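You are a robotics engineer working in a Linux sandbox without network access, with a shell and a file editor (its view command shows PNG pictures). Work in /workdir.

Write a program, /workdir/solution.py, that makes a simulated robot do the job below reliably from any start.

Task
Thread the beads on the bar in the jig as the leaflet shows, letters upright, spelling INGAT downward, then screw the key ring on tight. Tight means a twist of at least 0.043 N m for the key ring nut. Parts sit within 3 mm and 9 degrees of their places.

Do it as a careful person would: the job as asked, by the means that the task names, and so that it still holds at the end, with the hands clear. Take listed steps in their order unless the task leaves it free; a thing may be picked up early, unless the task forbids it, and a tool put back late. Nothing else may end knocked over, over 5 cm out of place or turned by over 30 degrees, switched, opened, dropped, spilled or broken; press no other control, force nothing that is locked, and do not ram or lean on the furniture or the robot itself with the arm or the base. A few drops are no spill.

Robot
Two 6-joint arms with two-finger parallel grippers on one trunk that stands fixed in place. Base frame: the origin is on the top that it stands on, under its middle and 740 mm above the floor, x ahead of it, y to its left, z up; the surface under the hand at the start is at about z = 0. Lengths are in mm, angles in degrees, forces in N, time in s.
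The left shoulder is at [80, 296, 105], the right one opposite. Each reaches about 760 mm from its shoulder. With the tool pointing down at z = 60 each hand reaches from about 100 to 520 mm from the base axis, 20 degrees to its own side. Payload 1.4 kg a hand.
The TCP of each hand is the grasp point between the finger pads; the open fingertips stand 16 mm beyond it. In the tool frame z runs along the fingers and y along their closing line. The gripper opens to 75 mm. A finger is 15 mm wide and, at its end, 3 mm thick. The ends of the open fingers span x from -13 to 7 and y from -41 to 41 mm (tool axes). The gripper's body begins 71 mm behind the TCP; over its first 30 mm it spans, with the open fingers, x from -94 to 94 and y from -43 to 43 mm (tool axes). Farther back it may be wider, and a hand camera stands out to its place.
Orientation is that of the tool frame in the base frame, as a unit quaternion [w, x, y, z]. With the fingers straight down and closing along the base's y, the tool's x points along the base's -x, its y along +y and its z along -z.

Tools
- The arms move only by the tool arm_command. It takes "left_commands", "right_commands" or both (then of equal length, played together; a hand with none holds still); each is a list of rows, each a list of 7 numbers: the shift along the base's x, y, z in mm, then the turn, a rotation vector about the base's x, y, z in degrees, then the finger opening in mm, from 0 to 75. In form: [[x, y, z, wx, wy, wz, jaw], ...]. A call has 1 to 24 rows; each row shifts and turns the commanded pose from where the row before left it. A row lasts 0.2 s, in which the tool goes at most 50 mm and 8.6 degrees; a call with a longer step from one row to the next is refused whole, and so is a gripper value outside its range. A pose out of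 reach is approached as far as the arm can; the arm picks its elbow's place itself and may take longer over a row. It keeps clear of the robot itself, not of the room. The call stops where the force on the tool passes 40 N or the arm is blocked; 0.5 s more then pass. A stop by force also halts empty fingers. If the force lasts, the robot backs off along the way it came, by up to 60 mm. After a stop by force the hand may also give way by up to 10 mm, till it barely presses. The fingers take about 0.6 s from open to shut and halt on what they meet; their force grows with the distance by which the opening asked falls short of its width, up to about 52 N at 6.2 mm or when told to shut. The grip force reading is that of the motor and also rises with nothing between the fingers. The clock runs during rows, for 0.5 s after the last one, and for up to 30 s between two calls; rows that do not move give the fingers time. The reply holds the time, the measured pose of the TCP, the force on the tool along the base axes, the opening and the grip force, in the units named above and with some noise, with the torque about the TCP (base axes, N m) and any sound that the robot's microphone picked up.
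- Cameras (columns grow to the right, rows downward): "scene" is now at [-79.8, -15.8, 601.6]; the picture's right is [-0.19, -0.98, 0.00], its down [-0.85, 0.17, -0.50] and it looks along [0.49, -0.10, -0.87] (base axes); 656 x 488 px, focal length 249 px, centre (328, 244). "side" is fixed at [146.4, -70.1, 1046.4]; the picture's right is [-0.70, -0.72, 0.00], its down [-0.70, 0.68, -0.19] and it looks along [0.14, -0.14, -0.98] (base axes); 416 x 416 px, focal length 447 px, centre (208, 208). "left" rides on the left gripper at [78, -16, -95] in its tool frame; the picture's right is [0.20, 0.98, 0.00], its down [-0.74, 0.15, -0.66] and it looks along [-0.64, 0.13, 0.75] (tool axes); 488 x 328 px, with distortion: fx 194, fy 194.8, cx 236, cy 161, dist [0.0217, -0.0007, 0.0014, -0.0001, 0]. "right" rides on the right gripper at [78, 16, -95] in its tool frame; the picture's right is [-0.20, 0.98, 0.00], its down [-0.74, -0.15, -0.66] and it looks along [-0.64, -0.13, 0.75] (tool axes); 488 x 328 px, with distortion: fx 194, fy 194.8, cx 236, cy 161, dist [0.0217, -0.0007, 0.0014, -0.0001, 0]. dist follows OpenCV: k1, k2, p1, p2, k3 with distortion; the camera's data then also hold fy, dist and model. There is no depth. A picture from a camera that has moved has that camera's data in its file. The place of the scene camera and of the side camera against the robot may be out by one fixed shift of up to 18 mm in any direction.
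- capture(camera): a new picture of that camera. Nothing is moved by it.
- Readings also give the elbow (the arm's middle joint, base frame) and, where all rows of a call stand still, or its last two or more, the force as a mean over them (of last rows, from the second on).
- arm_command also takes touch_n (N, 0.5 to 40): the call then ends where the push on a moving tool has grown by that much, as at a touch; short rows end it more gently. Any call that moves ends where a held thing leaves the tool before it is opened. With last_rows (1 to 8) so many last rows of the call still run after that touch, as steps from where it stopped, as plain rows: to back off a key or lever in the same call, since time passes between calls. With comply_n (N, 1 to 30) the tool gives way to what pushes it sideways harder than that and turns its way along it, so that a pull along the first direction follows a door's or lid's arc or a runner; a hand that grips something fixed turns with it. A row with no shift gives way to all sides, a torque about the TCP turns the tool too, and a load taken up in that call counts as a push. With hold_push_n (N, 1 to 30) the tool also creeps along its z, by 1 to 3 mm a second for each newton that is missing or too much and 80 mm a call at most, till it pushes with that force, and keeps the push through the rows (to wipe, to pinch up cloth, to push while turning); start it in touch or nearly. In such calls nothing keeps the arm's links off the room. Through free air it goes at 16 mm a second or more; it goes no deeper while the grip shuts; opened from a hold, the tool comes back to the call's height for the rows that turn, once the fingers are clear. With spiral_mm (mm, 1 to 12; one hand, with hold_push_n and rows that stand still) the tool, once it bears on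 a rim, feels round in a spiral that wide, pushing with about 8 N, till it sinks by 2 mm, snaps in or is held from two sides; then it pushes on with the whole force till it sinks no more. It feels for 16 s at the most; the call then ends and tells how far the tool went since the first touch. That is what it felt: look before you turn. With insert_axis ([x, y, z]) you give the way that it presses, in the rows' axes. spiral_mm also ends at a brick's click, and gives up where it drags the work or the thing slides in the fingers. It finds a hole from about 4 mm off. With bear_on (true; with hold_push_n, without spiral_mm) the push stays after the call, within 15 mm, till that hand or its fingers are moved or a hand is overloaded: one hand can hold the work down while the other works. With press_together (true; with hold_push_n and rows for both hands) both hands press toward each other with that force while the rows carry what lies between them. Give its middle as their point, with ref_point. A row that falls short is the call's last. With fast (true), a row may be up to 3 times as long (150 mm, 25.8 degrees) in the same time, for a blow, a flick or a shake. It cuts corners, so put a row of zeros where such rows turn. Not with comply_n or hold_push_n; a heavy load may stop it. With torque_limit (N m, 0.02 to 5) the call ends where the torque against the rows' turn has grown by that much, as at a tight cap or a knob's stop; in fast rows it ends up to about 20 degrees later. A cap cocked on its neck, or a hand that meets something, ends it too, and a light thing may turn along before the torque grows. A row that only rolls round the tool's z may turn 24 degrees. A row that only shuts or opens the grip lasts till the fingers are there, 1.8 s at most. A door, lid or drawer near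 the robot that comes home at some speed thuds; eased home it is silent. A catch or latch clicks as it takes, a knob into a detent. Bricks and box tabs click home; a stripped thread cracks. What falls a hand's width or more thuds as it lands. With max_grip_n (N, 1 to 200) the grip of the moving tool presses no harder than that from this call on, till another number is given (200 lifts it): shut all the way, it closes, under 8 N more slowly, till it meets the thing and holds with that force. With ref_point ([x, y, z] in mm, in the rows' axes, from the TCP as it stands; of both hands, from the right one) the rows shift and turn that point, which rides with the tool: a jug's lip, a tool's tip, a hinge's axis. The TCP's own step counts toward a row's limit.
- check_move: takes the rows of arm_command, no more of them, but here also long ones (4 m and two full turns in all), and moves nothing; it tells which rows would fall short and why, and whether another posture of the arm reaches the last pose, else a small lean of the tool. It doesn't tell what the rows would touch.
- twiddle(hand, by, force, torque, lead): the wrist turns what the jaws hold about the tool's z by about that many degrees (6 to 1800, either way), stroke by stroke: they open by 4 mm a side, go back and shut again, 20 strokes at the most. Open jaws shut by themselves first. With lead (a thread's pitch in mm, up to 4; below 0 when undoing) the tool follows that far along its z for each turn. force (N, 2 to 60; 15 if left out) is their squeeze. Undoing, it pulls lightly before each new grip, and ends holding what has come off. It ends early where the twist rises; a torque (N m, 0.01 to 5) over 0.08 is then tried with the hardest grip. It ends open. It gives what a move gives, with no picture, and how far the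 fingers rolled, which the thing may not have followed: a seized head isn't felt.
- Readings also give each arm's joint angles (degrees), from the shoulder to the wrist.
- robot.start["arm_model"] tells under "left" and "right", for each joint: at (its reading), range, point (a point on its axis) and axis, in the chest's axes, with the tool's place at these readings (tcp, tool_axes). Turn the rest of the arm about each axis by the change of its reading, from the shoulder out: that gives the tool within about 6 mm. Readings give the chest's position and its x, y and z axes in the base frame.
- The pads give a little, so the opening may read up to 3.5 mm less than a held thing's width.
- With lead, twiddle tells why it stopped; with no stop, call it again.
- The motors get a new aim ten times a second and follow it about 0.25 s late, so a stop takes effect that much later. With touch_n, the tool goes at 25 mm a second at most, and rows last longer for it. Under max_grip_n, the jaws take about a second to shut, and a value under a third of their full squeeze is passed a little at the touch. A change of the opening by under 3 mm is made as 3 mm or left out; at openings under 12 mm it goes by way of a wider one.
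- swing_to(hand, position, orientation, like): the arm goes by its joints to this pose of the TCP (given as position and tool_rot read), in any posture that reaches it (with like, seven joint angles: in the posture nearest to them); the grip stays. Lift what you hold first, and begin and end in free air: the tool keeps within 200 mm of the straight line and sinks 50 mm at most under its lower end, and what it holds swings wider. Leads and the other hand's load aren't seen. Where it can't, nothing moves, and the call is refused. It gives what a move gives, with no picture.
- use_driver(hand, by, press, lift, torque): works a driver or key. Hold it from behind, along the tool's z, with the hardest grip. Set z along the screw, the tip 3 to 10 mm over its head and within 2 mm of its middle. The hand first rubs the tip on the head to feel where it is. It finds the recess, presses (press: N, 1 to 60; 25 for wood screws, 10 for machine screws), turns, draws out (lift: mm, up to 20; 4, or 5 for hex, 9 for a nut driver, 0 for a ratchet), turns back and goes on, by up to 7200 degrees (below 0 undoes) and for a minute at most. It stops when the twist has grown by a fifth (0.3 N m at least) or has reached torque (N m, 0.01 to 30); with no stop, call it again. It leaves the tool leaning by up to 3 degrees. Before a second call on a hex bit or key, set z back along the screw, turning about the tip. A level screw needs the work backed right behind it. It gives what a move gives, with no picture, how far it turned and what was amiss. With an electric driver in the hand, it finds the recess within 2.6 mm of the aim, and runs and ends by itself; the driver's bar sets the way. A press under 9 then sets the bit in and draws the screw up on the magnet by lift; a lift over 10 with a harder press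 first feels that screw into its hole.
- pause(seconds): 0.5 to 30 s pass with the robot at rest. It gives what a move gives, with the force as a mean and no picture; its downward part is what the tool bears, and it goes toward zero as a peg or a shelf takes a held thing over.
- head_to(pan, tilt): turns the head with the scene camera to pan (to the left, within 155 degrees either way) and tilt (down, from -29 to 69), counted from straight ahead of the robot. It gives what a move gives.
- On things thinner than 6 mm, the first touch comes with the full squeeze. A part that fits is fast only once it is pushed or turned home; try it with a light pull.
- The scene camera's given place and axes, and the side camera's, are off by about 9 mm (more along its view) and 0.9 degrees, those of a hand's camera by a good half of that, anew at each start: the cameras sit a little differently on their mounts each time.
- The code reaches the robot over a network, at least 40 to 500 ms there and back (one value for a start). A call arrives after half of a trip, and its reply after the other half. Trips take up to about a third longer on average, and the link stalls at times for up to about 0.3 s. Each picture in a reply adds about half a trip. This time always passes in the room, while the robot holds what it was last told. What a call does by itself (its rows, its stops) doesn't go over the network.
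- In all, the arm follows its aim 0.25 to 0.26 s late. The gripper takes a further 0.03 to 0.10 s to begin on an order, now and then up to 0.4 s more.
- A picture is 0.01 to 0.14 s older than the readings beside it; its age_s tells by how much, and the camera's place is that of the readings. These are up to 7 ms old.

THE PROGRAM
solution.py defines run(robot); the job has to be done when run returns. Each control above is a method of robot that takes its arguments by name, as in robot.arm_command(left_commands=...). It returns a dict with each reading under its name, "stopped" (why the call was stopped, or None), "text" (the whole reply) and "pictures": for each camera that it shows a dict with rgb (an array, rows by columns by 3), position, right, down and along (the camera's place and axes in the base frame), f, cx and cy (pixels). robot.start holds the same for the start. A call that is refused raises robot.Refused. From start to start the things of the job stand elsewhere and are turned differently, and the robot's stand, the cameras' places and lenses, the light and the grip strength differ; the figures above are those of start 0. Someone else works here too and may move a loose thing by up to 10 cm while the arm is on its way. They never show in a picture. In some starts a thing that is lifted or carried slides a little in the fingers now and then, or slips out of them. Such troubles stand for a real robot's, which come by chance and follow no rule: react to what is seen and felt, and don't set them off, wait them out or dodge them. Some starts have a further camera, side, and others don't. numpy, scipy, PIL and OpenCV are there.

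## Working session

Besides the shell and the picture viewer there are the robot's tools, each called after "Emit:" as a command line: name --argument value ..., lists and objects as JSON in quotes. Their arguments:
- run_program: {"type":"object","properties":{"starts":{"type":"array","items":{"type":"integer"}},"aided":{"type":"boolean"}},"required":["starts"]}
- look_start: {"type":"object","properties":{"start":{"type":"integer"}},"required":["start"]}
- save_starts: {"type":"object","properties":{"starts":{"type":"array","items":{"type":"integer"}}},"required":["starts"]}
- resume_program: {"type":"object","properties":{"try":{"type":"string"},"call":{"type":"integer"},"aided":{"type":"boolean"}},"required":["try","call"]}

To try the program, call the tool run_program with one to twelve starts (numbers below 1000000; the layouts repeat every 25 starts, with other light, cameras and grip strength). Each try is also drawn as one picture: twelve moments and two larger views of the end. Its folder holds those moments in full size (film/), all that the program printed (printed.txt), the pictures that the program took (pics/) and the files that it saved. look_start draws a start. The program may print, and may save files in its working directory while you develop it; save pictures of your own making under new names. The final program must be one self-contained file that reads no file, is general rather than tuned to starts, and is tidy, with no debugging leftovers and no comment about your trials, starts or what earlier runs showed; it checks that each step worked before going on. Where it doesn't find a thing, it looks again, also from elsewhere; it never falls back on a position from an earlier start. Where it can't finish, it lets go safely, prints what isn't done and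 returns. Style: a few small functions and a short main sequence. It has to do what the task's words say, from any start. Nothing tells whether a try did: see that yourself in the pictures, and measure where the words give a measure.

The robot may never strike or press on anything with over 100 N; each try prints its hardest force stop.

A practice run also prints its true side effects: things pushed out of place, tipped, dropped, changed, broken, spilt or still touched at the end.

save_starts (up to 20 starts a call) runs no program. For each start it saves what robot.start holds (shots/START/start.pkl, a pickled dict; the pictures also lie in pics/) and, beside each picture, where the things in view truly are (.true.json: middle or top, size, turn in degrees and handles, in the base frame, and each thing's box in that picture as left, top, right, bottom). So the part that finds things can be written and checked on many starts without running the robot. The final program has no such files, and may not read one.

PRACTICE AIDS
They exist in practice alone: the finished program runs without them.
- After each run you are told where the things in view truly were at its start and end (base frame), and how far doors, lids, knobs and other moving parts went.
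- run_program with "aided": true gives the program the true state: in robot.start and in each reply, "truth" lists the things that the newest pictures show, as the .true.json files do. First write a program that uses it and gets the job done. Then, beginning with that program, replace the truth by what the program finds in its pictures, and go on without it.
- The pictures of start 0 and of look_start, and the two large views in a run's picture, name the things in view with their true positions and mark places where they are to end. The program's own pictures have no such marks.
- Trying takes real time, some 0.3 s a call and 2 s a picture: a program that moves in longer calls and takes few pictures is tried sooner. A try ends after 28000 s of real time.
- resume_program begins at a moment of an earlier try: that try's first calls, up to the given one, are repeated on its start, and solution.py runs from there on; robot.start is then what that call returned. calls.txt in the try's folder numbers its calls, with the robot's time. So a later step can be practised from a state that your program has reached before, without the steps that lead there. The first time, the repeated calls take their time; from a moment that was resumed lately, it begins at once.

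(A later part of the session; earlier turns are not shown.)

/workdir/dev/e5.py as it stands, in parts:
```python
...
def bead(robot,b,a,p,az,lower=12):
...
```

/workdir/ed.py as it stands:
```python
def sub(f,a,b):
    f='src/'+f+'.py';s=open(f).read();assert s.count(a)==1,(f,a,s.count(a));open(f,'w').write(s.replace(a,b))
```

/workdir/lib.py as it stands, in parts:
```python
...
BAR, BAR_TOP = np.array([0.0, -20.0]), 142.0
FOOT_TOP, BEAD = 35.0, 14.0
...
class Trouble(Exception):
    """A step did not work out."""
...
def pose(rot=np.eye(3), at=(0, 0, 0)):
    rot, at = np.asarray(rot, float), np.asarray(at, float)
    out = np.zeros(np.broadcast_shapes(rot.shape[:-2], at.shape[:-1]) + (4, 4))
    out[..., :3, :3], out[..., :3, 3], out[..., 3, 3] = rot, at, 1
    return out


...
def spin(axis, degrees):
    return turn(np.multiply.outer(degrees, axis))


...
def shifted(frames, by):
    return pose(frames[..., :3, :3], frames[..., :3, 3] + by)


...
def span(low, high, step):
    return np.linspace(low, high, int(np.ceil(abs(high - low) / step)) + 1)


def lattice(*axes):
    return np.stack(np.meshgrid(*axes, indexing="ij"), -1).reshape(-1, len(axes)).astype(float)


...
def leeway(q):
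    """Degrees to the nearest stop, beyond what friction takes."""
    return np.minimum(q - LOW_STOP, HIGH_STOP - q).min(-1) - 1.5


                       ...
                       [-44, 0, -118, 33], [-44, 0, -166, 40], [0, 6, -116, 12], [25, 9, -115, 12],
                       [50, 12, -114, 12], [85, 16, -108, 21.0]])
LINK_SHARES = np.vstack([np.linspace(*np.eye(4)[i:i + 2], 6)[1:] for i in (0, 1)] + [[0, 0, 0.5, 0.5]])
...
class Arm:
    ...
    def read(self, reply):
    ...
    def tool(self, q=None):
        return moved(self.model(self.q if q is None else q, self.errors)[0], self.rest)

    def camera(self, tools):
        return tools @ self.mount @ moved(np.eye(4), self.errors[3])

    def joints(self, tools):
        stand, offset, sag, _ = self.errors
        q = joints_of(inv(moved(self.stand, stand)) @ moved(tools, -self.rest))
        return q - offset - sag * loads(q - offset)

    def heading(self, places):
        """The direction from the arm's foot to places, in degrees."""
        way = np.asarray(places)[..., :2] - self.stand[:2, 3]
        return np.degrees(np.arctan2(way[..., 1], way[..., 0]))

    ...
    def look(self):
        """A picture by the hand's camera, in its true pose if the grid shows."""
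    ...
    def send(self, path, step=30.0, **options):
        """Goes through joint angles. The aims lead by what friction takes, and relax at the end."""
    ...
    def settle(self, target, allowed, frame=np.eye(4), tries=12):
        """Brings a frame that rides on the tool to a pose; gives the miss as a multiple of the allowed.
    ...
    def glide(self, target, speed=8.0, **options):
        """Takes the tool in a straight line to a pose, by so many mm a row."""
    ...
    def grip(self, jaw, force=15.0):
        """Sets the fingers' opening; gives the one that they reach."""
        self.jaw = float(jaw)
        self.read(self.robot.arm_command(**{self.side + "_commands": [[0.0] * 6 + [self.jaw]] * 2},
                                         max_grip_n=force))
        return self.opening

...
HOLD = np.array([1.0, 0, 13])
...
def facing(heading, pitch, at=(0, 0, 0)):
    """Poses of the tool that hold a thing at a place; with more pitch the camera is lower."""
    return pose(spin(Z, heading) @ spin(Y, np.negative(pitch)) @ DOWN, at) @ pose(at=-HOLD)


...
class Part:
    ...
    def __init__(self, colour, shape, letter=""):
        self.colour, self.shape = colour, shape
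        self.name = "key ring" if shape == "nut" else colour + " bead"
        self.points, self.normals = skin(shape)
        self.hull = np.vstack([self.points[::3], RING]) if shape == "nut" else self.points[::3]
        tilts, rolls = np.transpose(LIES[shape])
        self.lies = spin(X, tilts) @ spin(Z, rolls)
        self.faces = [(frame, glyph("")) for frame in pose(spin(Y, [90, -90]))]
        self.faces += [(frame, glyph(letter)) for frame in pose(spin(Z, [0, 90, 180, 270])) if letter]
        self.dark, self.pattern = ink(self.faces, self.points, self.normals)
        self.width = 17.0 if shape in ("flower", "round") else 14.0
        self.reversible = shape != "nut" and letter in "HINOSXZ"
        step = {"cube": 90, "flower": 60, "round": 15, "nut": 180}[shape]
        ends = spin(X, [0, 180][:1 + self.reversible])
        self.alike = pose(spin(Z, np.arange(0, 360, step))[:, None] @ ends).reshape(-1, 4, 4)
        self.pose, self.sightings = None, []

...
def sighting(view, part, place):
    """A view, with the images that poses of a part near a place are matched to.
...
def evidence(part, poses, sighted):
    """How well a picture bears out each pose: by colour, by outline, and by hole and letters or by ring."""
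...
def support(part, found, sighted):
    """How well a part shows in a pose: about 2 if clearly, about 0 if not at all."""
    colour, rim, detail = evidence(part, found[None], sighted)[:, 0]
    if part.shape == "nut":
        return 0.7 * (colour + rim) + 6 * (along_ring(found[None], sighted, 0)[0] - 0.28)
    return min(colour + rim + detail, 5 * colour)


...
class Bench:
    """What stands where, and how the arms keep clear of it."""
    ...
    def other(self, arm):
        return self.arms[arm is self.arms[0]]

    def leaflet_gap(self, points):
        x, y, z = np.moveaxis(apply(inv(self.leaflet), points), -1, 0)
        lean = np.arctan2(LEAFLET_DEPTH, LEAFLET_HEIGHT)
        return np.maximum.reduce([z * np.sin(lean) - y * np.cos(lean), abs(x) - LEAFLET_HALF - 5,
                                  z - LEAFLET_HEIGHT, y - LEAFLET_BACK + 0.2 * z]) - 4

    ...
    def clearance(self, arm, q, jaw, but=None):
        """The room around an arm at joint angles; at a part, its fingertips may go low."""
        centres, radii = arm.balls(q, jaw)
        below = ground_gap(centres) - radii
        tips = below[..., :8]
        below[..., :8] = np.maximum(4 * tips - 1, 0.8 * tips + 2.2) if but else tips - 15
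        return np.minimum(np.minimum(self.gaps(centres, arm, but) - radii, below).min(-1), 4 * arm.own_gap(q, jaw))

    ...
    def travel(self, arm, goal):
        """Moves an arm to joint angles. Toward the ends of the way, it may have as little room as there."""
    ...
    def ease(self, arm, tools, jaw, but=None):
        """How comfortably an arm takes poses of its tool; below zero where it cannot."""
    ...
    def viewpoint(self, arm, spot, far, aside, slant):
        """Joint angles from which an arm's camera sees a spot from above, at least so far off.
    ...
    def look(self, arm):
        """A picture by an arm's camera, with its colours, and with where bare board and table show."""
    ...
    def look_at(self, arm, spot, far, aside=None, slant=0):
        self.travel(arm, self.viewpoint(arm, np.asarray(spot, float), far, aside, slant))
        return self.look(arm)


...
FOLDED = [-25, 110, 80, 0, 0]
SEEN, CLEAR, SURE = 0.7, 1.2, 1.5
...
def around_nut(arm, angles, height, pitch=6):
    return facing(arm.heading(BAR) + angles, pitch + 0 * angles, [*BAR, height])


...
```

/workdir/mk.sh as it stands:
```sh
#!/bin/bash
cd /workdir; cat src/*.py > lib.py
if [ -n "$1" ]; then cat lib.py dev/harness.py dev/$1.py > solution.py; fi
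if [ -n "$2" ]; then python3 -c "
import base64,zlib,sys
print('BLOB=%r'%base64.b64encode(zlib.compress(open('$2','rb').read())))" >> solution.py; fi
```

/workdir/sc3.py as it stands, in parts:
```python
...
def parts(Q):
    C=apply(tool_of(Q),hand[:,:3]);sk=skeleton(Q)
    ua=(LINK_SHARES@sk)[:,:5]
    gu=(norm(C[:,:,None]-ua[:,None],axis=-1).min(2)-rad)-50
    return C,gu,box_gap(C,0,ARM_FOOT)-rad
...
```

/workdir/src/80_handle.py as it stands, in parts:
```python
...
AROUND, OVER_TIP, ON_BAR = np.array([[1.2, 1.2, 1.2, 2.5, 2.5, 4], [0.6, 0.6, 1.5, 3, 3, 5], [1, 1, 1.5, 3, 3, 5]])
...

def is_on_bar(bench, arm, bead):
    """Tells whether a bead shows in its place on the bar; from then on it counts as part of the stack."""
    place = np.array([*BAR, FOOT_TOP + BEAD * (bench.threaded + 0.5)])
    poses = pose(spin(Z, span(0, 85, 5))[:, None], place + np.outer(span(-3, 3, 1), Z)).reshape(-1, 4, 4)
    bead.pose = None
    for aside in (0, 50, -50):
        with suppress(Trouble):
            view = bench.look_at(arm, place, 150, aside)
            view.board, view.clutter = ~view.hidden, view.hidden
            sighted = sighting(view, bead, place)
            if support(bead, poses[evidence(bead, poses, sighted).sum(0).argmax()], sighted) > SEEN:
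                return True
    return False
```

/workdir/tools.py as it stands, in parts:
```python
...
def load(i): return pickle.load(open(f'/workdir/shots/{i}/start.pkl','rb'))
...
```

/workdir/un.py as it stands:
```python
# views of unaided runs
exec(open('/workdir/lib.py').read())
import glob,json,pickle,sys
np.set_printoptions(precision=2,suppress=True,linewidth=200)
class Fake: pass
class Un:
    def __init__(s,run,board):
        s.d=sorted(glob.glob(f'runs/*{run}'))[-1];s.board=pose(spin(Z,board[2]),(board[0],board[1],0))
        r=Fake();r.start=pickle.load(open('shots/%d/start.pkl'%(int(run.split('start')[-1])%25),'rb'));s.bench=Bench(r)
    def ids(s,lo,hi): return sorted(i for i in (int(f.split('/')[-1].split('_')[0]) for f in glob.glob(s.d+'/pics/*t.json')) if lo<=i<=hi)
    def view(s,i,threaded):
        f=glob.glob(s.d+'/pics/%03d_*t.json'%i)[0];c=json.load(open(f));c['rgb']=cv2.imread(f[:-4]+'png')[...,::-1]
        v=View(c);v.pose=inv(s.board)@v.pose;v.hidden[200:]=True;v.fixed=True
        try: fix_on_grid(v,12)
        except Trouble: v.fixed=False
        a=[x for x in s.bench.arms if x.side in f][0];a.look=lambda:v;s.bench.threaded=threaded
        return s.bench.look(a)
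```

View /workdir/tmp/m.png

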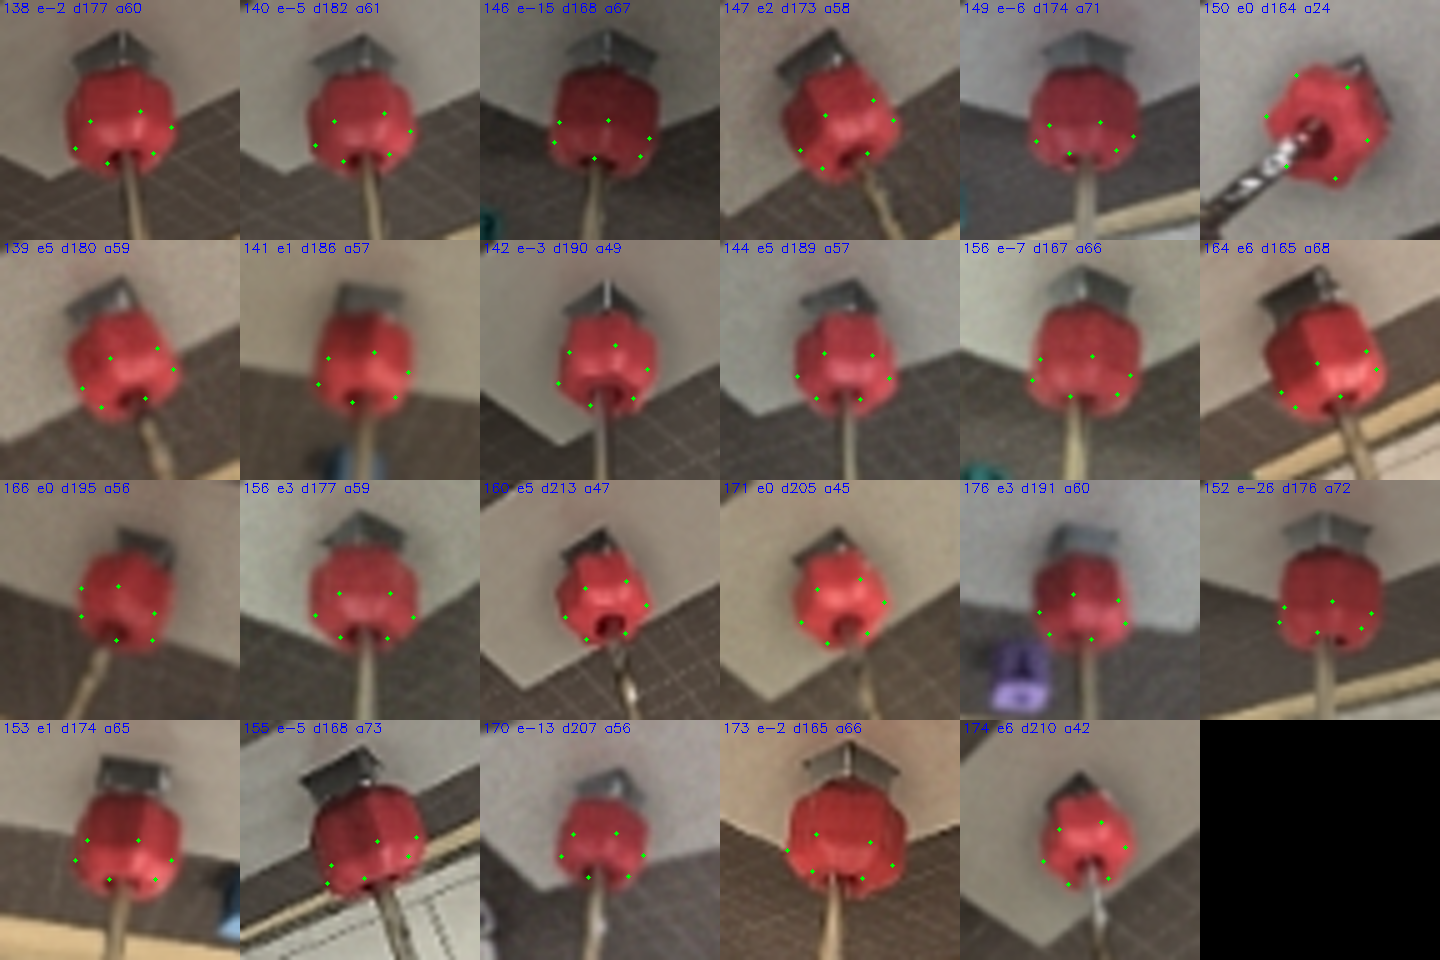

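```bash
cd /workdir; export OMP_NUM_THREADS=1; cp -r src src_old10; cat > u9.py <<'E'
from un import *
seen=set()
for n in [0,1,2,3,4,5,6,7,8,9,10,12,13,14,15,16,17,19,20,21,22,23,24]:
    r=Fake();r.start=pickle.load(open('shots/%d/start.pkl'%n,'rb'));b=Bench(r);a=b.arms[0];a.fixes=[0]*5
    o=b.other(a);o.q=np.r_[50*np.sign(o.foot[1,3]),FOLDED]
    d=norm(a.stand[:2,3]-BAR);key=(a.side,round(d/25),round(b.leaflet[1,3]/20))
    if key in seen: continue
    seen.add(key);print(n,a.side,round(d),'heading',round(a.heading(BAR)),'leaflet',b.leaflet[:2,3].round())
    for k in range(6):
        b.threaded=k;z=FOOT_TOP+BEAD*(k+0.5)+2;p=np.interp(BAR_TOP-z,[45,75],[5,-20])
        s=f'   z{z:.0f} p{p:.0f} '
        for rise in (0,15):
            T=around_nut(a,np.array([-60,-30,0,30,60.]),z+rise,p);q=a.joints(T)
            s+=f' lee {leeway(q).round()} clr {b.clearance(a,q,50,b.parts[k]).round()}'
        print(s)
    b.threaded=0;a.jaw=30
    for sl in (-30,-20):
      for aside in (0,50,-50):
        place=np.array([*BAR,42]);w=a.camera(a.tool(b.viewpoint(a,place,150,aside,sl)))[:3,3]-place;print(f'   d{norm(w):.0f} a{np.degrees(np.arccos(w[2]/norm(w))):.0f}',end='')
    print()
E
python3 u9.py
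```

```text
0 right 255 heading 56 leaflet [ 47. 174.]
   z44 p-20  lee [15.  8.  6.  8. 15.] clr [15. 15. 15. 15. 15.] lee [11.  5.  3.  5. 11.] clr [18. 18. 18. 18. 18.]
   z58 p-20  lee [12.  5.  3.  5. 12.] clr [15. 15. 15. 15. 15.] lee [ 8.  2. -0.  2.  8.] clr [18. 18. 18. 18. 18.]
   z72 p-16  lee [11.  6.  4.  6. 11.] clr [15. 15. 15. 15. 15.] lee [8. 2. 1. 2. 8.] clr [18. 18. 18. 18. 18.]
   z86 p-4  lee [14. 12. 12. 12. 14.] clr [15. 15. 15. 15. 15.] lee [11.  9.  8.  9. 11.] clr [17. 17. 17. 17. 17.]
   z100 p5  lee [15. 17. 17. 17. 15.] clr [15. 15. 15. 15. 15.] lee [12. 13. 14. 13. 12.] clr [17. 17. 17. 17. 17.]
   z114 p5  lee [12. 14. 14. 14. 12.] clr [15. 15. 15. 15. 15.] lee [ 9. 10. 11. 10.  9.] clr [18. 18. 18. 18. 18.]
   d213 a45   d193 a55   d173 a67   d237 a32   d202 a51   d216 a40
1 left 319 heading 88 leaflet [-68. 184.]
   z44 p-20  lee [10.  1. -3.  1. 10.] clr [15. 15. 15. 15. 15.] lee [ 7. -2. -6. -2.  7.] clr [18. 18. 18. 18. 18.]
   z58 p-20  lee [ 7. -2. -5. -2.  7.] clr [15. 15. 15. 15. 15.] lee [ 4. -5. -9. -5.  4.] clr [18. 18. 18. 18. 18.]
   z72 p-16  lee [ 7. -0. -3. -0.  7.] clr [15. 15. 15. 15. 15.] lee [ 4. -4. -7. -4.  4.] clr [18. 18. 18. 18. 18.]
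   z86 p-4  lee [12.  9.  8.  9. 12.] clr [15. 15. 15. 15. 15.] lee [9. 6. 5. 6. 9.] clr [17. 17. 17. 17. 17.]
   z100 p5  lee [14. 16. 16. 16. 14.] clr [15. 15. 15. 15. 15.] lee [11. 12. 13. 12. 11.] clr [17. 17. 17. 17. 17.]
   z114 p5  lee [11. 12. 13. 12. 11.] clr [15. 15. 15. 15. 15.] lee [8. 9. 9. 9. 8.] clr [18. 18. 18. 18. 18.]
   d173 a67   d202 a55   d211 a44   d237 a30   d180 a65   d180 a66
2 right 313 heading 62 leaflet [ 29. 158.]
   z44 p-20  lee [10.  1. -2.  1. 10.] clr [15. 15. 15. 15. 15.] lee [ 7. -2. -5. -2.  7.] clr [18. 18. 18. 18. 18.]
   z58 p-20  lee [ 8. -1. -5. -1.  8.] clr [15. 15. 15. 15. 15.] lee [ 4. -5. -8. -5.  4.] clr [18. 18. 18. 18. 18.]
   z72 p-16  lee [ 8.  0. -3.  0.  8.] clr [15. 15. 15. 15. 15.] lee [ 4. -3. -6. -3.  4.] clr [18. 18. 18. 18. 18.]
   z86 p-4  lee [12.  9.  8.  9. 12.] clr [15. 15. 15. 15. 15.] lee [9. 6. 5. 6. 9.] clr [17. 17. 17. 17. 17.]
   z100 p5  lee [14. 15. 16. 15. 14.] clr [15. 15. 15. 15. 15.] lee [11. 12. 12. 12. 11.] clr [17. 17. 17. 17. 17.]
   z114 p5  lee [11. 12. 13. 12. 11.] clr [15. 15. 15. 15. 15.] lee [8. 9. 9. 9. 8.] clr [18. 18. 18. 18. 18.]
   d173 a66   d193 a55   d173 a67   d237 a32   d202 a51   d216 a40
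5 right 355 heading 68 leaflet [ 23. 162.]
   z44 p-20  lee [  6.  -6. -11.  -6.   6.] clr [15. 15. 15. 15. 15.] lee [  3.  -9. -14.  -9.   3.] clr [18. 18. 18. 18. 18.]
   z58 p-20  lee [  3.  -9. -14.  -9.   3.] clr [15. 15. 15. 15. 15.] lee [ -0. -13. -18. -13.  -0.] clr [18. 18. 18. 18. 18.]
   z72 p-16  lee [  3.  -6. -11.  -6.   3.] clr [15. 15. 15. 15. 15.] lee [  0. -10. -15. -10.   0.] clr [18. 18. 18. 18. 18.]
   z86 p-4  lee [9. 5. 4. 5. 9.] clr [15. 15. 15. 15. 15.] lee [6. 2. 0. 2. 6.] clr [17. 17. 17. 17. 17.]
   z100 p5  lee [12. 13. 13. 13. 12.] clr [15. 15. 15. 15. 15.] lee [ 9.  9. 10.  9.  9.] clr [17. 17. 17. 17. 17.]
   z114 p5  lee [ 9. 10. 10. 10.  9.] clr [15. 15. 15. 15. 15.] lee [5. 6. 6. 6. 5.] clr [18. 18. 18. 18. 18.]
   d173 a66   d193 a55   d173 a67   d237 a32   d202 a51   d216 a40
6 right 272 heading 57 leaflet [-57. 172.]
   z44 p-20  lee [14.  7.  4.  7. 14.] clr [15. 15. 15. 15. 15.] lee [11.  4.  1.  4. 11.] clr [18. 18. 18. 18. 18.]
   z58 p-20  lee [11.  4.  2.  4. 11.] clr [15. 15. 15. 15. 15.] lee [ 8.  1. -2.  1.  8.] clr [18. 18. 18. 18. 18.]
   z72 p-16  lee [11.  5.  3.  5. 11.] clr [15. 15. 15. 15. 15.] lee [ 8.  2. -0.  2.  8.] clr [18. 18. 18. 18. 18.]
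   z86 p-4  lee [14. 12. 12. 12. 14.] clr [15. 15. 15. 15. 15.] lee [11.  9.  8.  9. 11.] clr [17. 17. 17. 17. 17.]
   z100 p5  lee [16. 17. 18. 17. 16.] clr [15. 15. 15. 15. 15.] lee [12. 14. 14. 14. 12.] clr [17. 17. 17. 17. 17.]
   z114 p5  lee [13. 14. 15. 14. 13.] clr [15. 15. 15. 15. 15.] lee [ 9. 11. 11. 11.  9.] clr [18. 18. 18. 18. 18.]
   d173 a66   d190 a28   d173 a67   d237 a32   d202 a51   d180 a68
7 right 321 heading 63 leaflet [-23. 181.]
   z44 p-20  lee [ 9.  0. -4.  0.  9.] clr [15. 15. 15. 15. 15.] lee [ 6. -3. -7. -3.  6.] clr [18. 18. 18. 18. 18.]
   z58 p-20  lee [ 7. -3. -6. -3.  7.] clr [15. 15. 15. 15. 15.] lee [  3.  -6. -10.  -6.   3.] clr [18. 18. 18. 18. 18.]
   z72 p-16  lee [ 7. -1. -4. -1.  7.] clr [15. 15. 15. 15. 15.] lee [ 3. -5. -8. -5.  3.] clr [18. 18. 18. 18. 18.]
   z86 p-4  lee [11.  8.  7.  8. 11.] clr [15. 15. 15. 15. 15.] lee [8. 5. 4. 5. 8.] clr [17. 17. 17. 17. 17.]
   z100 p5  lee [14. 15. 15. 15. 14.] clr [15. 15. 15. 15. 15.] lee [10. 11. 12. 11. 10.] clr [17. 17. 17. 17. 17.]
   z114 p5  lee [10. 12. 12. 12. 10.] clr [15. 15. 15. 15. 15.] lee [7. 8. 8. 8. 7.] clr [18. 18. 18. 18. 18.]
   d173 a66   d190 a28   d173 a67   d237 a32   d202 a51   d180 a68
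10 right 289 heading 71 leaflet [ 53. 153.]
   z44 p-20  lee [10.  3. -0.  3. 10.] clr [15. 15. 15. 15. 15.] lee [ 7. -0. -3. -0.  7.] clr [18. 18. 18. 18. 18.]
   z58 p-20  lee [ 8. -0. -3. -0.  8.] clr [15. 15. 15. 15. 15.] lee [ 4. -3. -6. -3.  4.] clr [18. 18. 18. 18. 18.]
   z72 p-16  lee [ 7.  1. -2.  1.  7.] clr [15. 15. 15. 15. 15.] lee [ 4. -3. -5. -3.  4.] clr [18. 18. 18. 18. 18.]
   z86 p-4  lee [11.  9.  8.  9. 11.] clr [15. 15. 15. 15. 15.] lee [8. 5. 4. 5. 8.] clr [17. 17. 17. 17. 17.]
   z100 p5  lee [13. 14. 15. 14. 13.] clr [15. 15. 15. 15. 15.] lee [ 9. 11. 11. 11.  9.] clr [17. 17. 17. 17. 17.]
   z114 p5  lee [10. 11. 11. 11. 10.] clr [15. 15. 15. 15. 15.] lee [6. 7. 8. 7. 6.] clr [18. 18. 18. 18. 18.]
   d173 a66   d190 a28   d173 a67   d237 a32   d202 a51   d180 a68
12 left 253 heading 54 leaflet [-84. 168.]
   z44 p-20  lee [15.  9.  7.  9. 15.] clr [15. 15. 15. 15. 15.] lee [12.  6.  4.  6. 12.] clr [18. 18. 18. 18. 18.]
   z58 p-20  lee [12.  6.  4.  6. 12.] clr [15. 15. 15. 15. 15.] lee [9. 3. 1. 3. 9.] clr [18. 18. 18. 18. 18.]
   z72 p-16  lee [12.  7.  5.  7. 12.] clr [15. 15. 15. 15. 15.] lee [8. 3. 1. 3. 8.] clr [18. 18. 18. 18. 18.]
   z86 p-4  lee [15. 13. 13. 13. 15.] clr [15. 15. 15. 15. 15.] lee [11. 10.  9. 10. 11.] clr [17. 17. 17. 17. 17.]
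   z100 p5  lee [16. 17. 18. 17. 16.] clr [15. 15. 15. 15. 15.] lee [12. 14. 15. 14. 12.] clr [17. 17. 17. 17. 17.]
   z114 p5  lee [13. 14. 15. 14. 13.] clr [15. 15. 15. 15. 15.] lee [ 9. 11. 11. 11.  9.] clr [18. 18. 18. 18. 18.]
   d189 a55   d202 a55   d211 a44   d237 a31   d202 a48   d180 a66
15 right 279 heading 70 leaflet [ 53. 148.]
   z44 p-20  lee [13.  6.  3.  6. 13.] clr [15. 15. 15. 15. 15.] lee [10.  3.  0.  3. 10.] clr [18. 18. 18. 18. 18.]
   z58 p-20  lee [10.  3.  0.  3. 10.] clr [15. 15. 15. 15. 15.] lee [ 7. -0. -3. -0.  7.] clr [18. 18. 18. 18. 18.]
   z72 p-16  lee [10.  4.  2.  4. 10.] clr [15. 15. 15. 15. 15.] lee [ 7.  1. -2.  1.  7.] clr [18. 18. 18. 18. 18.]
   z86 p-4  lee [14. 12. 11. 12. 14.] clr [15. 15. 15. 15. 15.] lee [10.  8.  7.  8. 10.] clr [17. 17. 17. 17. 17.]
   z100 p5  lee [15. 17. 17. 17. 15.] clr [15. 15. 15. 15. 15.] lee [12. 13. 14. 13. 12.] clr [17. 17. 17. 17. 17.]
   z114 p5  lee [12. 13. 14. 13. 12.] clr [15. 15. 15. 15. 15.] lee [ 9. 10. 11. 10.  9.] clr [18. 18. 18. 18. 18.]
   d173 a66   d193 a55   d173 a67   d237 a32   d202 a51   d216 a40
17 right 238 heading 70 leaflet [ 33. 194.]
   z44 p-20  lee [13.  7.  5.  7. 13.] clr [15. 15. 15. 15. 15.] lee [9. 4. 2. 4. 9.] clr [18. 18. 18. 18. 18.]
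   z58 p-20  lee [10.  4.  2.  4. 10.] clr [15. 15. 15. 15. 15.] lee [ 6.  1. -1.  1.  6.] clr [18. 18. 18. 18. 18.]
   z72 p-16  lee [9. 4. 2. 4. 9.] clr [15. 15. 15. 15. 15.] lee [ 5.  1. -1.  1.  5.] clr [18. 18. 18. 18. 18.]
   z86 p-4  lee [11. 10.  9. 10. 11.] clr [15. 15. 15. 15. 15.] lee [8. 7. 6. 7. 8.] clr [17. 17. 17. 17. 17.]
   z100 p5  lee [12. 14. 14. 14. 12.] clr [15. 15. 15. 15. 15.] lee [ 9. 10. 11. 10.  9.] clr [17. 17. 17. 17. 17.]
   z114 p5  lee [ 9. 11. 11. 11.  9.] clr [15. 15. 15. 15. 15.] lee [5. 7. 8. 7. 5.] clr [18. 18. 18. 18. 18.]
   d213 a44   d183 a24   d173 a67   d237 a32   d202 a51   d216 a40
19 right 340 heading 76 leaflet [ 33. 193.]
   z44 p-20  lee [ 9. -1. -5. -1.  9.] clr [15. 15. 15. 15. 15.] lee [ 6. -4. -9. -4.  6.] clr [18. 18. 18. 18. 18.]
   z58 p-20  lee [ 6. -4. -9. -4.  6.] clr [15. 15. 15. 15. 15.] lee [  3.  -8. -12.  -8.   3.] clr [18. 18. 18. 18. 18.]
   z72 p-16  lee [ 7. -2. -6. -2.  7.] clr [15. 15. 15. 15. 15.] lee [ 3. -5. -9. -5.  3.] clr [18. 18. 18. 18. 18.]
   z86 p-4  lee [12.  9.  7.  9. 12.] clr [15. 15. 15. 15. 15.] lee [9. 5. 4. 5. 9.] clr [17. 17. 17. 17. 17.]
   z100 p5  lee [15. 16. 16. 16. 15.] clr [15. 15. 15. 15. 15.] lee [11. 12. 13. 12. 11.] clr [17. 17. 17. 17. 17.]
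   z114 p5  lee [12. 13. 13. 13. 12.] clr [15. 15. 15. 15. 15.] lee [8. 9. 9. 9. 8.] clr [18. 18. 18. 18. 18.]
   d173 a66   d190 a28   d173 a67   d237 a32   d202 a51   d180 a68
20 right 298 heading 71 leaflet [ 56. 185.]
   z44 p-20  lee [ 9.  1. -2.  1.  9.] clr [15. 15. 15. 15. 15.] lee [ 6. -2. -5. -2.  6.] clr [18. 18. 18. 18. 18.]
   z58 p-20  lee [ 6. -2. -5. -2.  6.] clr [15. 15. 15. 15. 15.] lee [ 3. -5. -8. -5.  3.] clr [18. 18. 18. 18. 18.]
   z72 p-16  lee [ 6. -1. -3. -1.  6.] clr [15. 15. 15. 15. 15.] lee [ 3. -4. -7. -4.  3.] clr [18. 18. 18. 18. 18.]
   z86 p-4  lee [10.  7.  6.  7. 10.] clr [15. 15. 15. 15. 15.] lee [6. 4. 3. 4. 6.] clr [17. 17. 17. 17. 17.]
   z100 p5  lee [12. 13. 14. 13. 12.] clr [15. 15. 15. 15. 15.] lee [ 8. 10. 10. 10.  8.] clr [17. 17. 17. 17. 17.]
   z114 p5  lee [ 8. 10. 10. 10.  8.] clr [15. 15. 15. 15. 15.] lee [5. 6. 7. 6. 5.] clr [18. 18. 18. 18. 18.]
   d173 a66   d190 a28   d211 a44   d237 a32   d202 a51   d180 a68
21 right 320 heading 63 leaflet [-39. 150.]
   z44 p-20  lee [12.  3. -1.  3. 12.] clr [15. 15. 15. 15. 15.] lee [ 9. -0. -4. -0.  9.] clr [18. 18. 18. 18. 18.]
   z58 p-20  lee [ 9. -0. -4. -0.  9.] clr [15. 15. 15. 15. 15.] lee [ 6. -3. -7. -3.  6.] clr [18. 18. 18. 18. 18.]
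   z72 p-16  lee [ 9.  2. -1.  2.  9.] clr [15. 15. 15. 15. 15.] lee [ 6. -2. -5. -2.  6.] clr [18. 18. 18. 18. 18.]
   z86 p-4  lee [14. 11. 10. 11. 14.] clr [15. 15. 15. 15. 15.] lee [11.  8.  7.  8. 11.] clr [17. 17. 17. 17. 17.]
   z100 p5  lee [16. 18. 18. 18. 16.] clr [15. 15. 15. 15. 15.] lee [13. 14. 15. 14. 13.] clr [17. 17. 17. 17. 17.]
   z114 p5  lee [13. 14. 15. 14. 13.] clr [15. 15. 15. 15. 15.] lee [10. 11. 11. 11. 10.] clr [18. 18. 18. 18. 18.]
   d173 a66   d190 a28   d173 a67   d237 a32   d202 a51   d180 a68
23 right 352 heading 64 leaflet [ 16. 185.]
   z44 p-20  lee [ 7. -5. -9. -5.  7.] clr [15. 15. 15. 15. 15.] lee [  4.  -8. -13.  -8.   4.] clr [18. 18. 18. 18. 18.]
   z58 p-20  lee [  4.  -8. -13.  -8.   4.] clr [15. 15. 15. 15. 15.] lee [  1. -11. -16. -11.   1.] clr [18. 18. 18. 18. 18.]
   z72 p-16  lee [ 4. -5. -9. -5.  4.] clr [15. 15. 15. 15. 15.] lee [  1.  -9. -13.  -9.   1.] clr [18. 18. 18. 18. 18.]
   z86 p-4  lee [10.  6.  5.  6. 10.] clr [15. 15. 15. 15. 15.] lee [7. 3. 1. 3. 7.] clr [17. 17. 17. 17. 17.]
   z100 p5  lee [13. 14. 14. 14. 13.] clr [15. 15. 15. 15. 15.] lee [ 9. 10. 11. 10.  9.] clr [17. 17. 17. 17. 17.]
   z114 p5  lee [10. 11. 11. 11. 10.] clr [15. 15. 15. 15. 15.] lee [6. 7. 7. 7. 6.] clr [18. 18. 18. 18. 18.]
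   d173 a66   d190 a28   d173 a67   d237 a32   d202 a51   d180 a68
24 right 271 heading 58 leaflet [ 17. 170.]
   z44 p-20  lee [13.  6.  4.  6. 13.] clr [15. 15. 15. 15. 15.] lee [10.  3.  1.  3. 10.] clr [18. 18. 18. 18. 18.]
   z58 p-20  lee [11.  3.  1.  3. 11.] clr [15. 15. 15. 15. 15.] lee [ 7.  0. -2.  0.  7.] clr [18. 18. 18. 18. 18.]
   z72 p-16  lee [10.  4.  2.  4. 10.] clr [15. 15. 15. 15. 15.] lee [ 7.  1. -1.  1.  7.] clr [18. 18. 18. 18. 18.]
   z86 p-4  lee [13. 12. 11. 12. 13.] clr [15. 15. 15. 15. 15.] lee [10.  8.  7.  8. 10.] clr [17. 17. 17. 17. 17.]
   z100 p5  lee [15. 16. 17. 16. 15.] clr [15. 15. 15. 15. 15.] lee [11. 13. 13. 13. 11.] clr [17. 17. 17. 17. 17.]
   z114 p5  lee [12. 13. 14. 13. 12.] clr [15. 15. 15. 15. 15.] lee [ 8. 10. 10. 10.  8.] clr [18. 18. 18. 18. 18.]
   d173 a66   d190 a28   d173 a67   d237 a32   d202 a51   d216 a40
```

```bash
cd /workdir; export OMP_NUM_THREADS=1; cat ed.py; python3 - <<'E'
from ed import sub
import re
s=open('src/80_handle.py').read()
i=s.index('def is_on_bar');print(repr(s[i-3:i]),repr(s[-5:]))
open('src/80_handle.py','w').write(s[:i].rstrip('\n')+'\n\n\n')
open('src/82_stack.py','w').write('''# ---------------------------------------------------------------- the stack on the bar

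BAR_JAW, SQUARE = 44, 4


def match_on_bar(bench, bead, view):
    """How well a bead shows on top of the stack, and by how many degrees it is turned from square."""
    view.board, view.clutter = ~view.hidden, view.hidden
    sighted, angles = sighting(view, bead, bench.next_place()), span(-bead.period / 2, bead.period / 2, 2)
    poses = pose(spin(Z, angles)[:, None], bench.next_place() + lattice([-1, 0, 1], [-1, 0, 1], span(-3, 3, 1.5)))
    scores = np.array([evidence(bead, some, sighted).sum(0) for some in poses])
    best = np.unravel_index(scores.argmax(), scores.shape)
    return support(bead, poses[best], sighted), angles[best[0]]


def along_bar(headings, heights):
    """Poses of the tool around the bar; the lower it is, the more it leans, to get past the bar's tip."""
    headings, heights = np.broadcast_arrays(headings, heights)
    lean = np.interp(heights, [BAR_TOP - 70, BAR_TOP], [-20, 20])
    return shifted(facing(headings, lean, [*BAR, 0]), np.multiply.outer(heights, Z))


def turn_bead(arm, start, end, height):
    """Grips a bead on the bar at one heading and lets it go at another."""
    hold = pose(at=HOLD)
    if arm.settle(along_bar(start, height) @ hold, ON_BAR, hold, tries=6) < 2.5:
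        arm.grip(0)
        arm.glide(along_bar(end, height))
        arm.grip(BAR_JAW)


def square_up(bench, arm, bead, askew):
    """Goes down the bar to look at a bead from above, and turns it till it is square to the board."""
    height = bench.next_place()[2] + 2
    heights, headings = span(BAR_TOP + 20, height + 15, 8), np.arange(0, 360, 90 if bead.shape == "cube" else 10)
    q = arm.joints(along_bar(np.add.outer(headings, [0, askew])[..., None], heights))
    room = np.minimum(leeway(q), bench.clearance(arm, q, BAR_JAW, bead)).min((1, 2))
    if room.max() < 0:
        raise Trouble("the hand cannot get at it")
    heading, arm.jaw = headings[room.argmax()], BAR_JAW
    bench.travel(arm, q[room.argmax(), 0, 0])
    try:
        arm.send(q[room.argmax(), 0], step=12)
        for _ in range(4):
            shows, askew = match_on_bar(bench, bead, bench.look(arm))
            if shows < SEEN or abs(askew) <= SQUARE:
                return
            turn_bead(arm, heading + askew, heading, height)
            arm.glide(along_bar(heading, heights[-1]))
        raise Trouble("it does not follow the fingers")
    finally:
        arm.grip(BAR_JAW)
        arm.send(arm.joints(along_bar(heading, heights[::-1])), step=12)


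def seat(bench, arm, bead):
    """Tells whether a bead shows in its place on the bar. If so, sees to it that it sits square."""
    bead.pose = None
    for aside in (0, 50, -50):
        with suppress(Trouble):
            shows, askew = match_on_bar(bench, bead, bench.look_at(arm, bench.next_place(), 150, aside))
            if shows > SEEN:
                break
    else:
        return False
    try:
        if bead.shape == "flower" or bead.shape == "cube" and abs(askew) > SQUARE:
            square_up(bench, arm, bead, askew)
    except Trouble as trouble:
        print("The %s may sit askew: %s." % (bead.name, trouble))
    return True


''')
sub('90_main','is_on_bar','seat')
sub('50_parts','''        step = {"cube": 90, "flower": 60, "round": 15, "nut": 180}[shape]
''','''        self.period = {"cube": 90, "flower": 60, "round": 15, "nut": 180}[shape]
''')
sub('50_parts','np.arange(0, 360, step))[:, None] @ ends','np.arange(0, 360, self.period))[:, None] @ ends')
sub('60_bench','''    def leaflet_gap(''','''    def next_place(self):
        """Where the middle of the next bead comes to rest on the bar."""
        return np.array([*BAR, FOOT_TOP + BEAD * (self.threaded + 0.5)])

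    def leaflet_gap(''')
sub('30_arm','''[50, 12, -114, 12], [85, 16, -108, 21.0]])''','''[50, 12, -114, 12], [85, 16, -108, 21], [-4, 0, -78, 20.0]])''')
E
sed -i 's/is_on_bar/seat match_on_bar square_up turn_bead/' dev/full.py
cat dev/full.py > dev/askew.py; cat >> dev/askew.py <<'E'
_plan_threading=plan_threading
def plan_threading(bench,arm,part):
    p=_plan_threading(bench,arm,part)
    if p.end is not None and part.shape in('cube','flower'):
        a=np.random.default_rng(int(abs(bench.leaflet[0,3])*1000)+bench.threaded).uniform(-25,25)
        e=p.end@pose(spin(Z,a))
        if min(bench.ease(arm,shifted(e@p.grasp,r*Z)[None],p.jaw,'bar')[0] for r in(22,-7))>2: p=p._replace(end=e)
    return p
E
./mk.sh askew; python3 lint.py; cat > u10.py <<'E'
from un import *
seen=set()
for n in [0,1,2,5,12,17,19,23]:
    r=Fake();r.start=pickle.load(open('shots/%d/start.pkl'%n,'rb'));b=Bench(r);arm=a=b.arms[0];a.fixes=[0]*5
    o=b.other(a);o.q=np.r_[50*np.sign(o.foot[1,3]),FOLDED];print(n,round(a.heading(BAR)))
    for k in range(6):
        b.threaded=k;bead=b.parts[k];s=''
        for askew in (-40,-20,0,20,40):
            height = b.next_place()[2] + 2
            heights, headings = span(BAR_TOP + 20, height + 15, 8), np.arange(0, 360, 90 if bead.shape == "cube" else 10)
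            q = arm.joints(along_bar(np.add.outer(headings, [0, askew])[..., None], heights))
            room = np.minimum(leeway(q), b.clearance(arm, q, BAR_JAW, bead)).min((1, 2))
            s+=f'  {headings[room.argmax()]:3d}:{room.max():3.0f}'
        ql=arm.joints(along_bar(headings[room.argmax()],height))
        print('   ',k,s,'low',leeway(ql).round(),b.clearance(arm,ql,BAR_JAW,bead).round())
E
python3 u10.py
```

```text
def sub(f,a,b):
    f='src/'+f+'.py';s=open(f).read();assert s.count(a)==1,(f,a,s.count(a));open(f,'w').write(s.replace(a,b))
'\n\n\n' 'se\n\n\n'
once: []
attrs never read set()
undefined {'trouble'}
1644 lines; >120: [] >110: 20
blank runs []
0 56
    0    30:  2  120:  5    0:  8  100:  5  350:  2 low 16.0 12.0
    1    90:  0    0:  1    0:  8    0:  3   90:  2 low 6.0 12.0
    2    90:  5   90:  5    0:  8    0:  7    0:  5 low 7.0 12.0
    3    90:  9   90:  9   90: 10   90:  9    0:  8 low 9.0 12.0
    4    90: 13   90: 13   90: 13   90:  9    0:  8 low 11.0 13.0
    5    90: 14   90: 14   90: 14   90:  9    0:  8 low 12.0 13.0
1 88
    0   170: -1  160:  2  150:  6  140:  2  130: -1 low 4.0 12.0
    1   180: -5  180: -5    0: -3    0: -3    0: -3 low 19.0 12.0
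    2    90: -1   90: -1   90: -1   90: -1   90: -1 low -9.0 12.0
    3    90:  6   90:  6   90:  6   90:  6   90:  6 low -2.0 12.0
    4    90: 11   90: 12   90: 12   90: 12   90: 11 low 5.0 13.0
    5    90: 15   90: 15   90: 15   90: 15   90: 14 low 12.0 13.0
2 62
    0    20: -1   10:  3    0:  6  350:  3  340: -1 low 19.0 12.0
    1    90: -7    0: -1    0:  6    0: -1   90: -4 low -2.0 12.0
    2    90: -0   90: -1    0:  7    0:  3   90:  1 low -5.0 12.0
    3    90:  6   90:  6    0:  7    0:  7    0:  6 low 8.0 12.0
    4    90: 12   90: 12   90: 12   90: 11    0:  7 low 9.0 13.0
    5    90: 15   90: 15   90: 15   90: 12    0:  7 low 10.0 13.0
5 68
    0    20: -5   10: -1    0:  3  350: -1  340: -5 low 20.0 12.0
    1     0:-14    0: -5    0:  3    0: -5    0:-13 low 7.0 12.0
    2    90: -6    0: -5    0:  3    0: -0    0: -5 low 4.0 12.0
    3    90:  2   90:  1    0:  3    0:  3    0:  2 low 6.0 12.0
    4    90:  9   90:  9   90:  9   90:  9   90:  5 low 1.0 13.0
    5    90: 15   90: 15   90: 15   90: 13   90:  5 low 9.0 13.0
12 54
    0   120:  3   10:  6  110:  9  350:  6   80:  3 low 8.0 12.0
    1    90:  1    0:  3    0:  8   90:  4   90:  2 low 7.0 12.0
    2    90:  6   90:  6    0:  9   90:  8    0:  6 low 8.0 12.0
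    3    90: 10   90: 10   90: 11    0:  9    0:  9 low 10.0 12.0
    4    90: 13   90: 13   90: 13    0:  9    0:  9 low 11.0 13.0
    5    90: 14   90: 14   90: 14    0:  9    0:  9 low 13.0 13.0
17 70
    0    50:  0   30:  3   20:  5   10:  3   10:  0 low 13.0 12.0
    1    90: -0   90: -1   90: -0   90: -0   90: -0 low 3.0 12.0
    2    90:  3   90:  3   90:  3   90:  3   90:  3 low -0.0 12.0
    3    90:  7   90:  7   90:  7   90:  7   90:  3 low 3.0 12.0
    4    90: 10   90: 10   90: 10   90:  9   90:  3 low 7.0 13.0
    5    90: 13   90: 13   90: 13   90:  9   90:  3 low 10.0 13.0
19 76
    0   160: -2   20:  2   10:  7    0:  2  120: -2 low 3.0 12.0
    1   180: -9    0: -6    0:  2    0:  2    0: -5 low 14.0 12.0
    2    90: -2   90: -3    0:  2    0:  2    0:  1 low 11.0 12.0
    3    90:  5   90:  5   90:  5   90:  5   90:  5 low -3.0 12.0
    4    90: 12   90: 12   90: 12   90: 12   90: 11 low 5.0 13.0
    5    90: 15   90: 15   90: 15   90: 15   90: 11 low 12.0 13.0
23 64
    0   150: -4  140:  0  130:  4  120:  0  110: -4 low 1.0 12.0
    1     0:-12    0: -3    0:  3    0: -5   90:-12 low -9.0 12.0
    2    90: -5    0: -3    0:  6    0:  0   90: -4 low -12.0 12.0
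    3    90:  3   90:  2    0:  6    0:  5   90:  3 low -4.0 12.0
    4    90: 10   90: 10   90: 10   90: 10    0:  6 low 7.0 13.0
    5    90: 15   90: 15   90: 15   90: 12    0:  6 low 9.0 13.0
```

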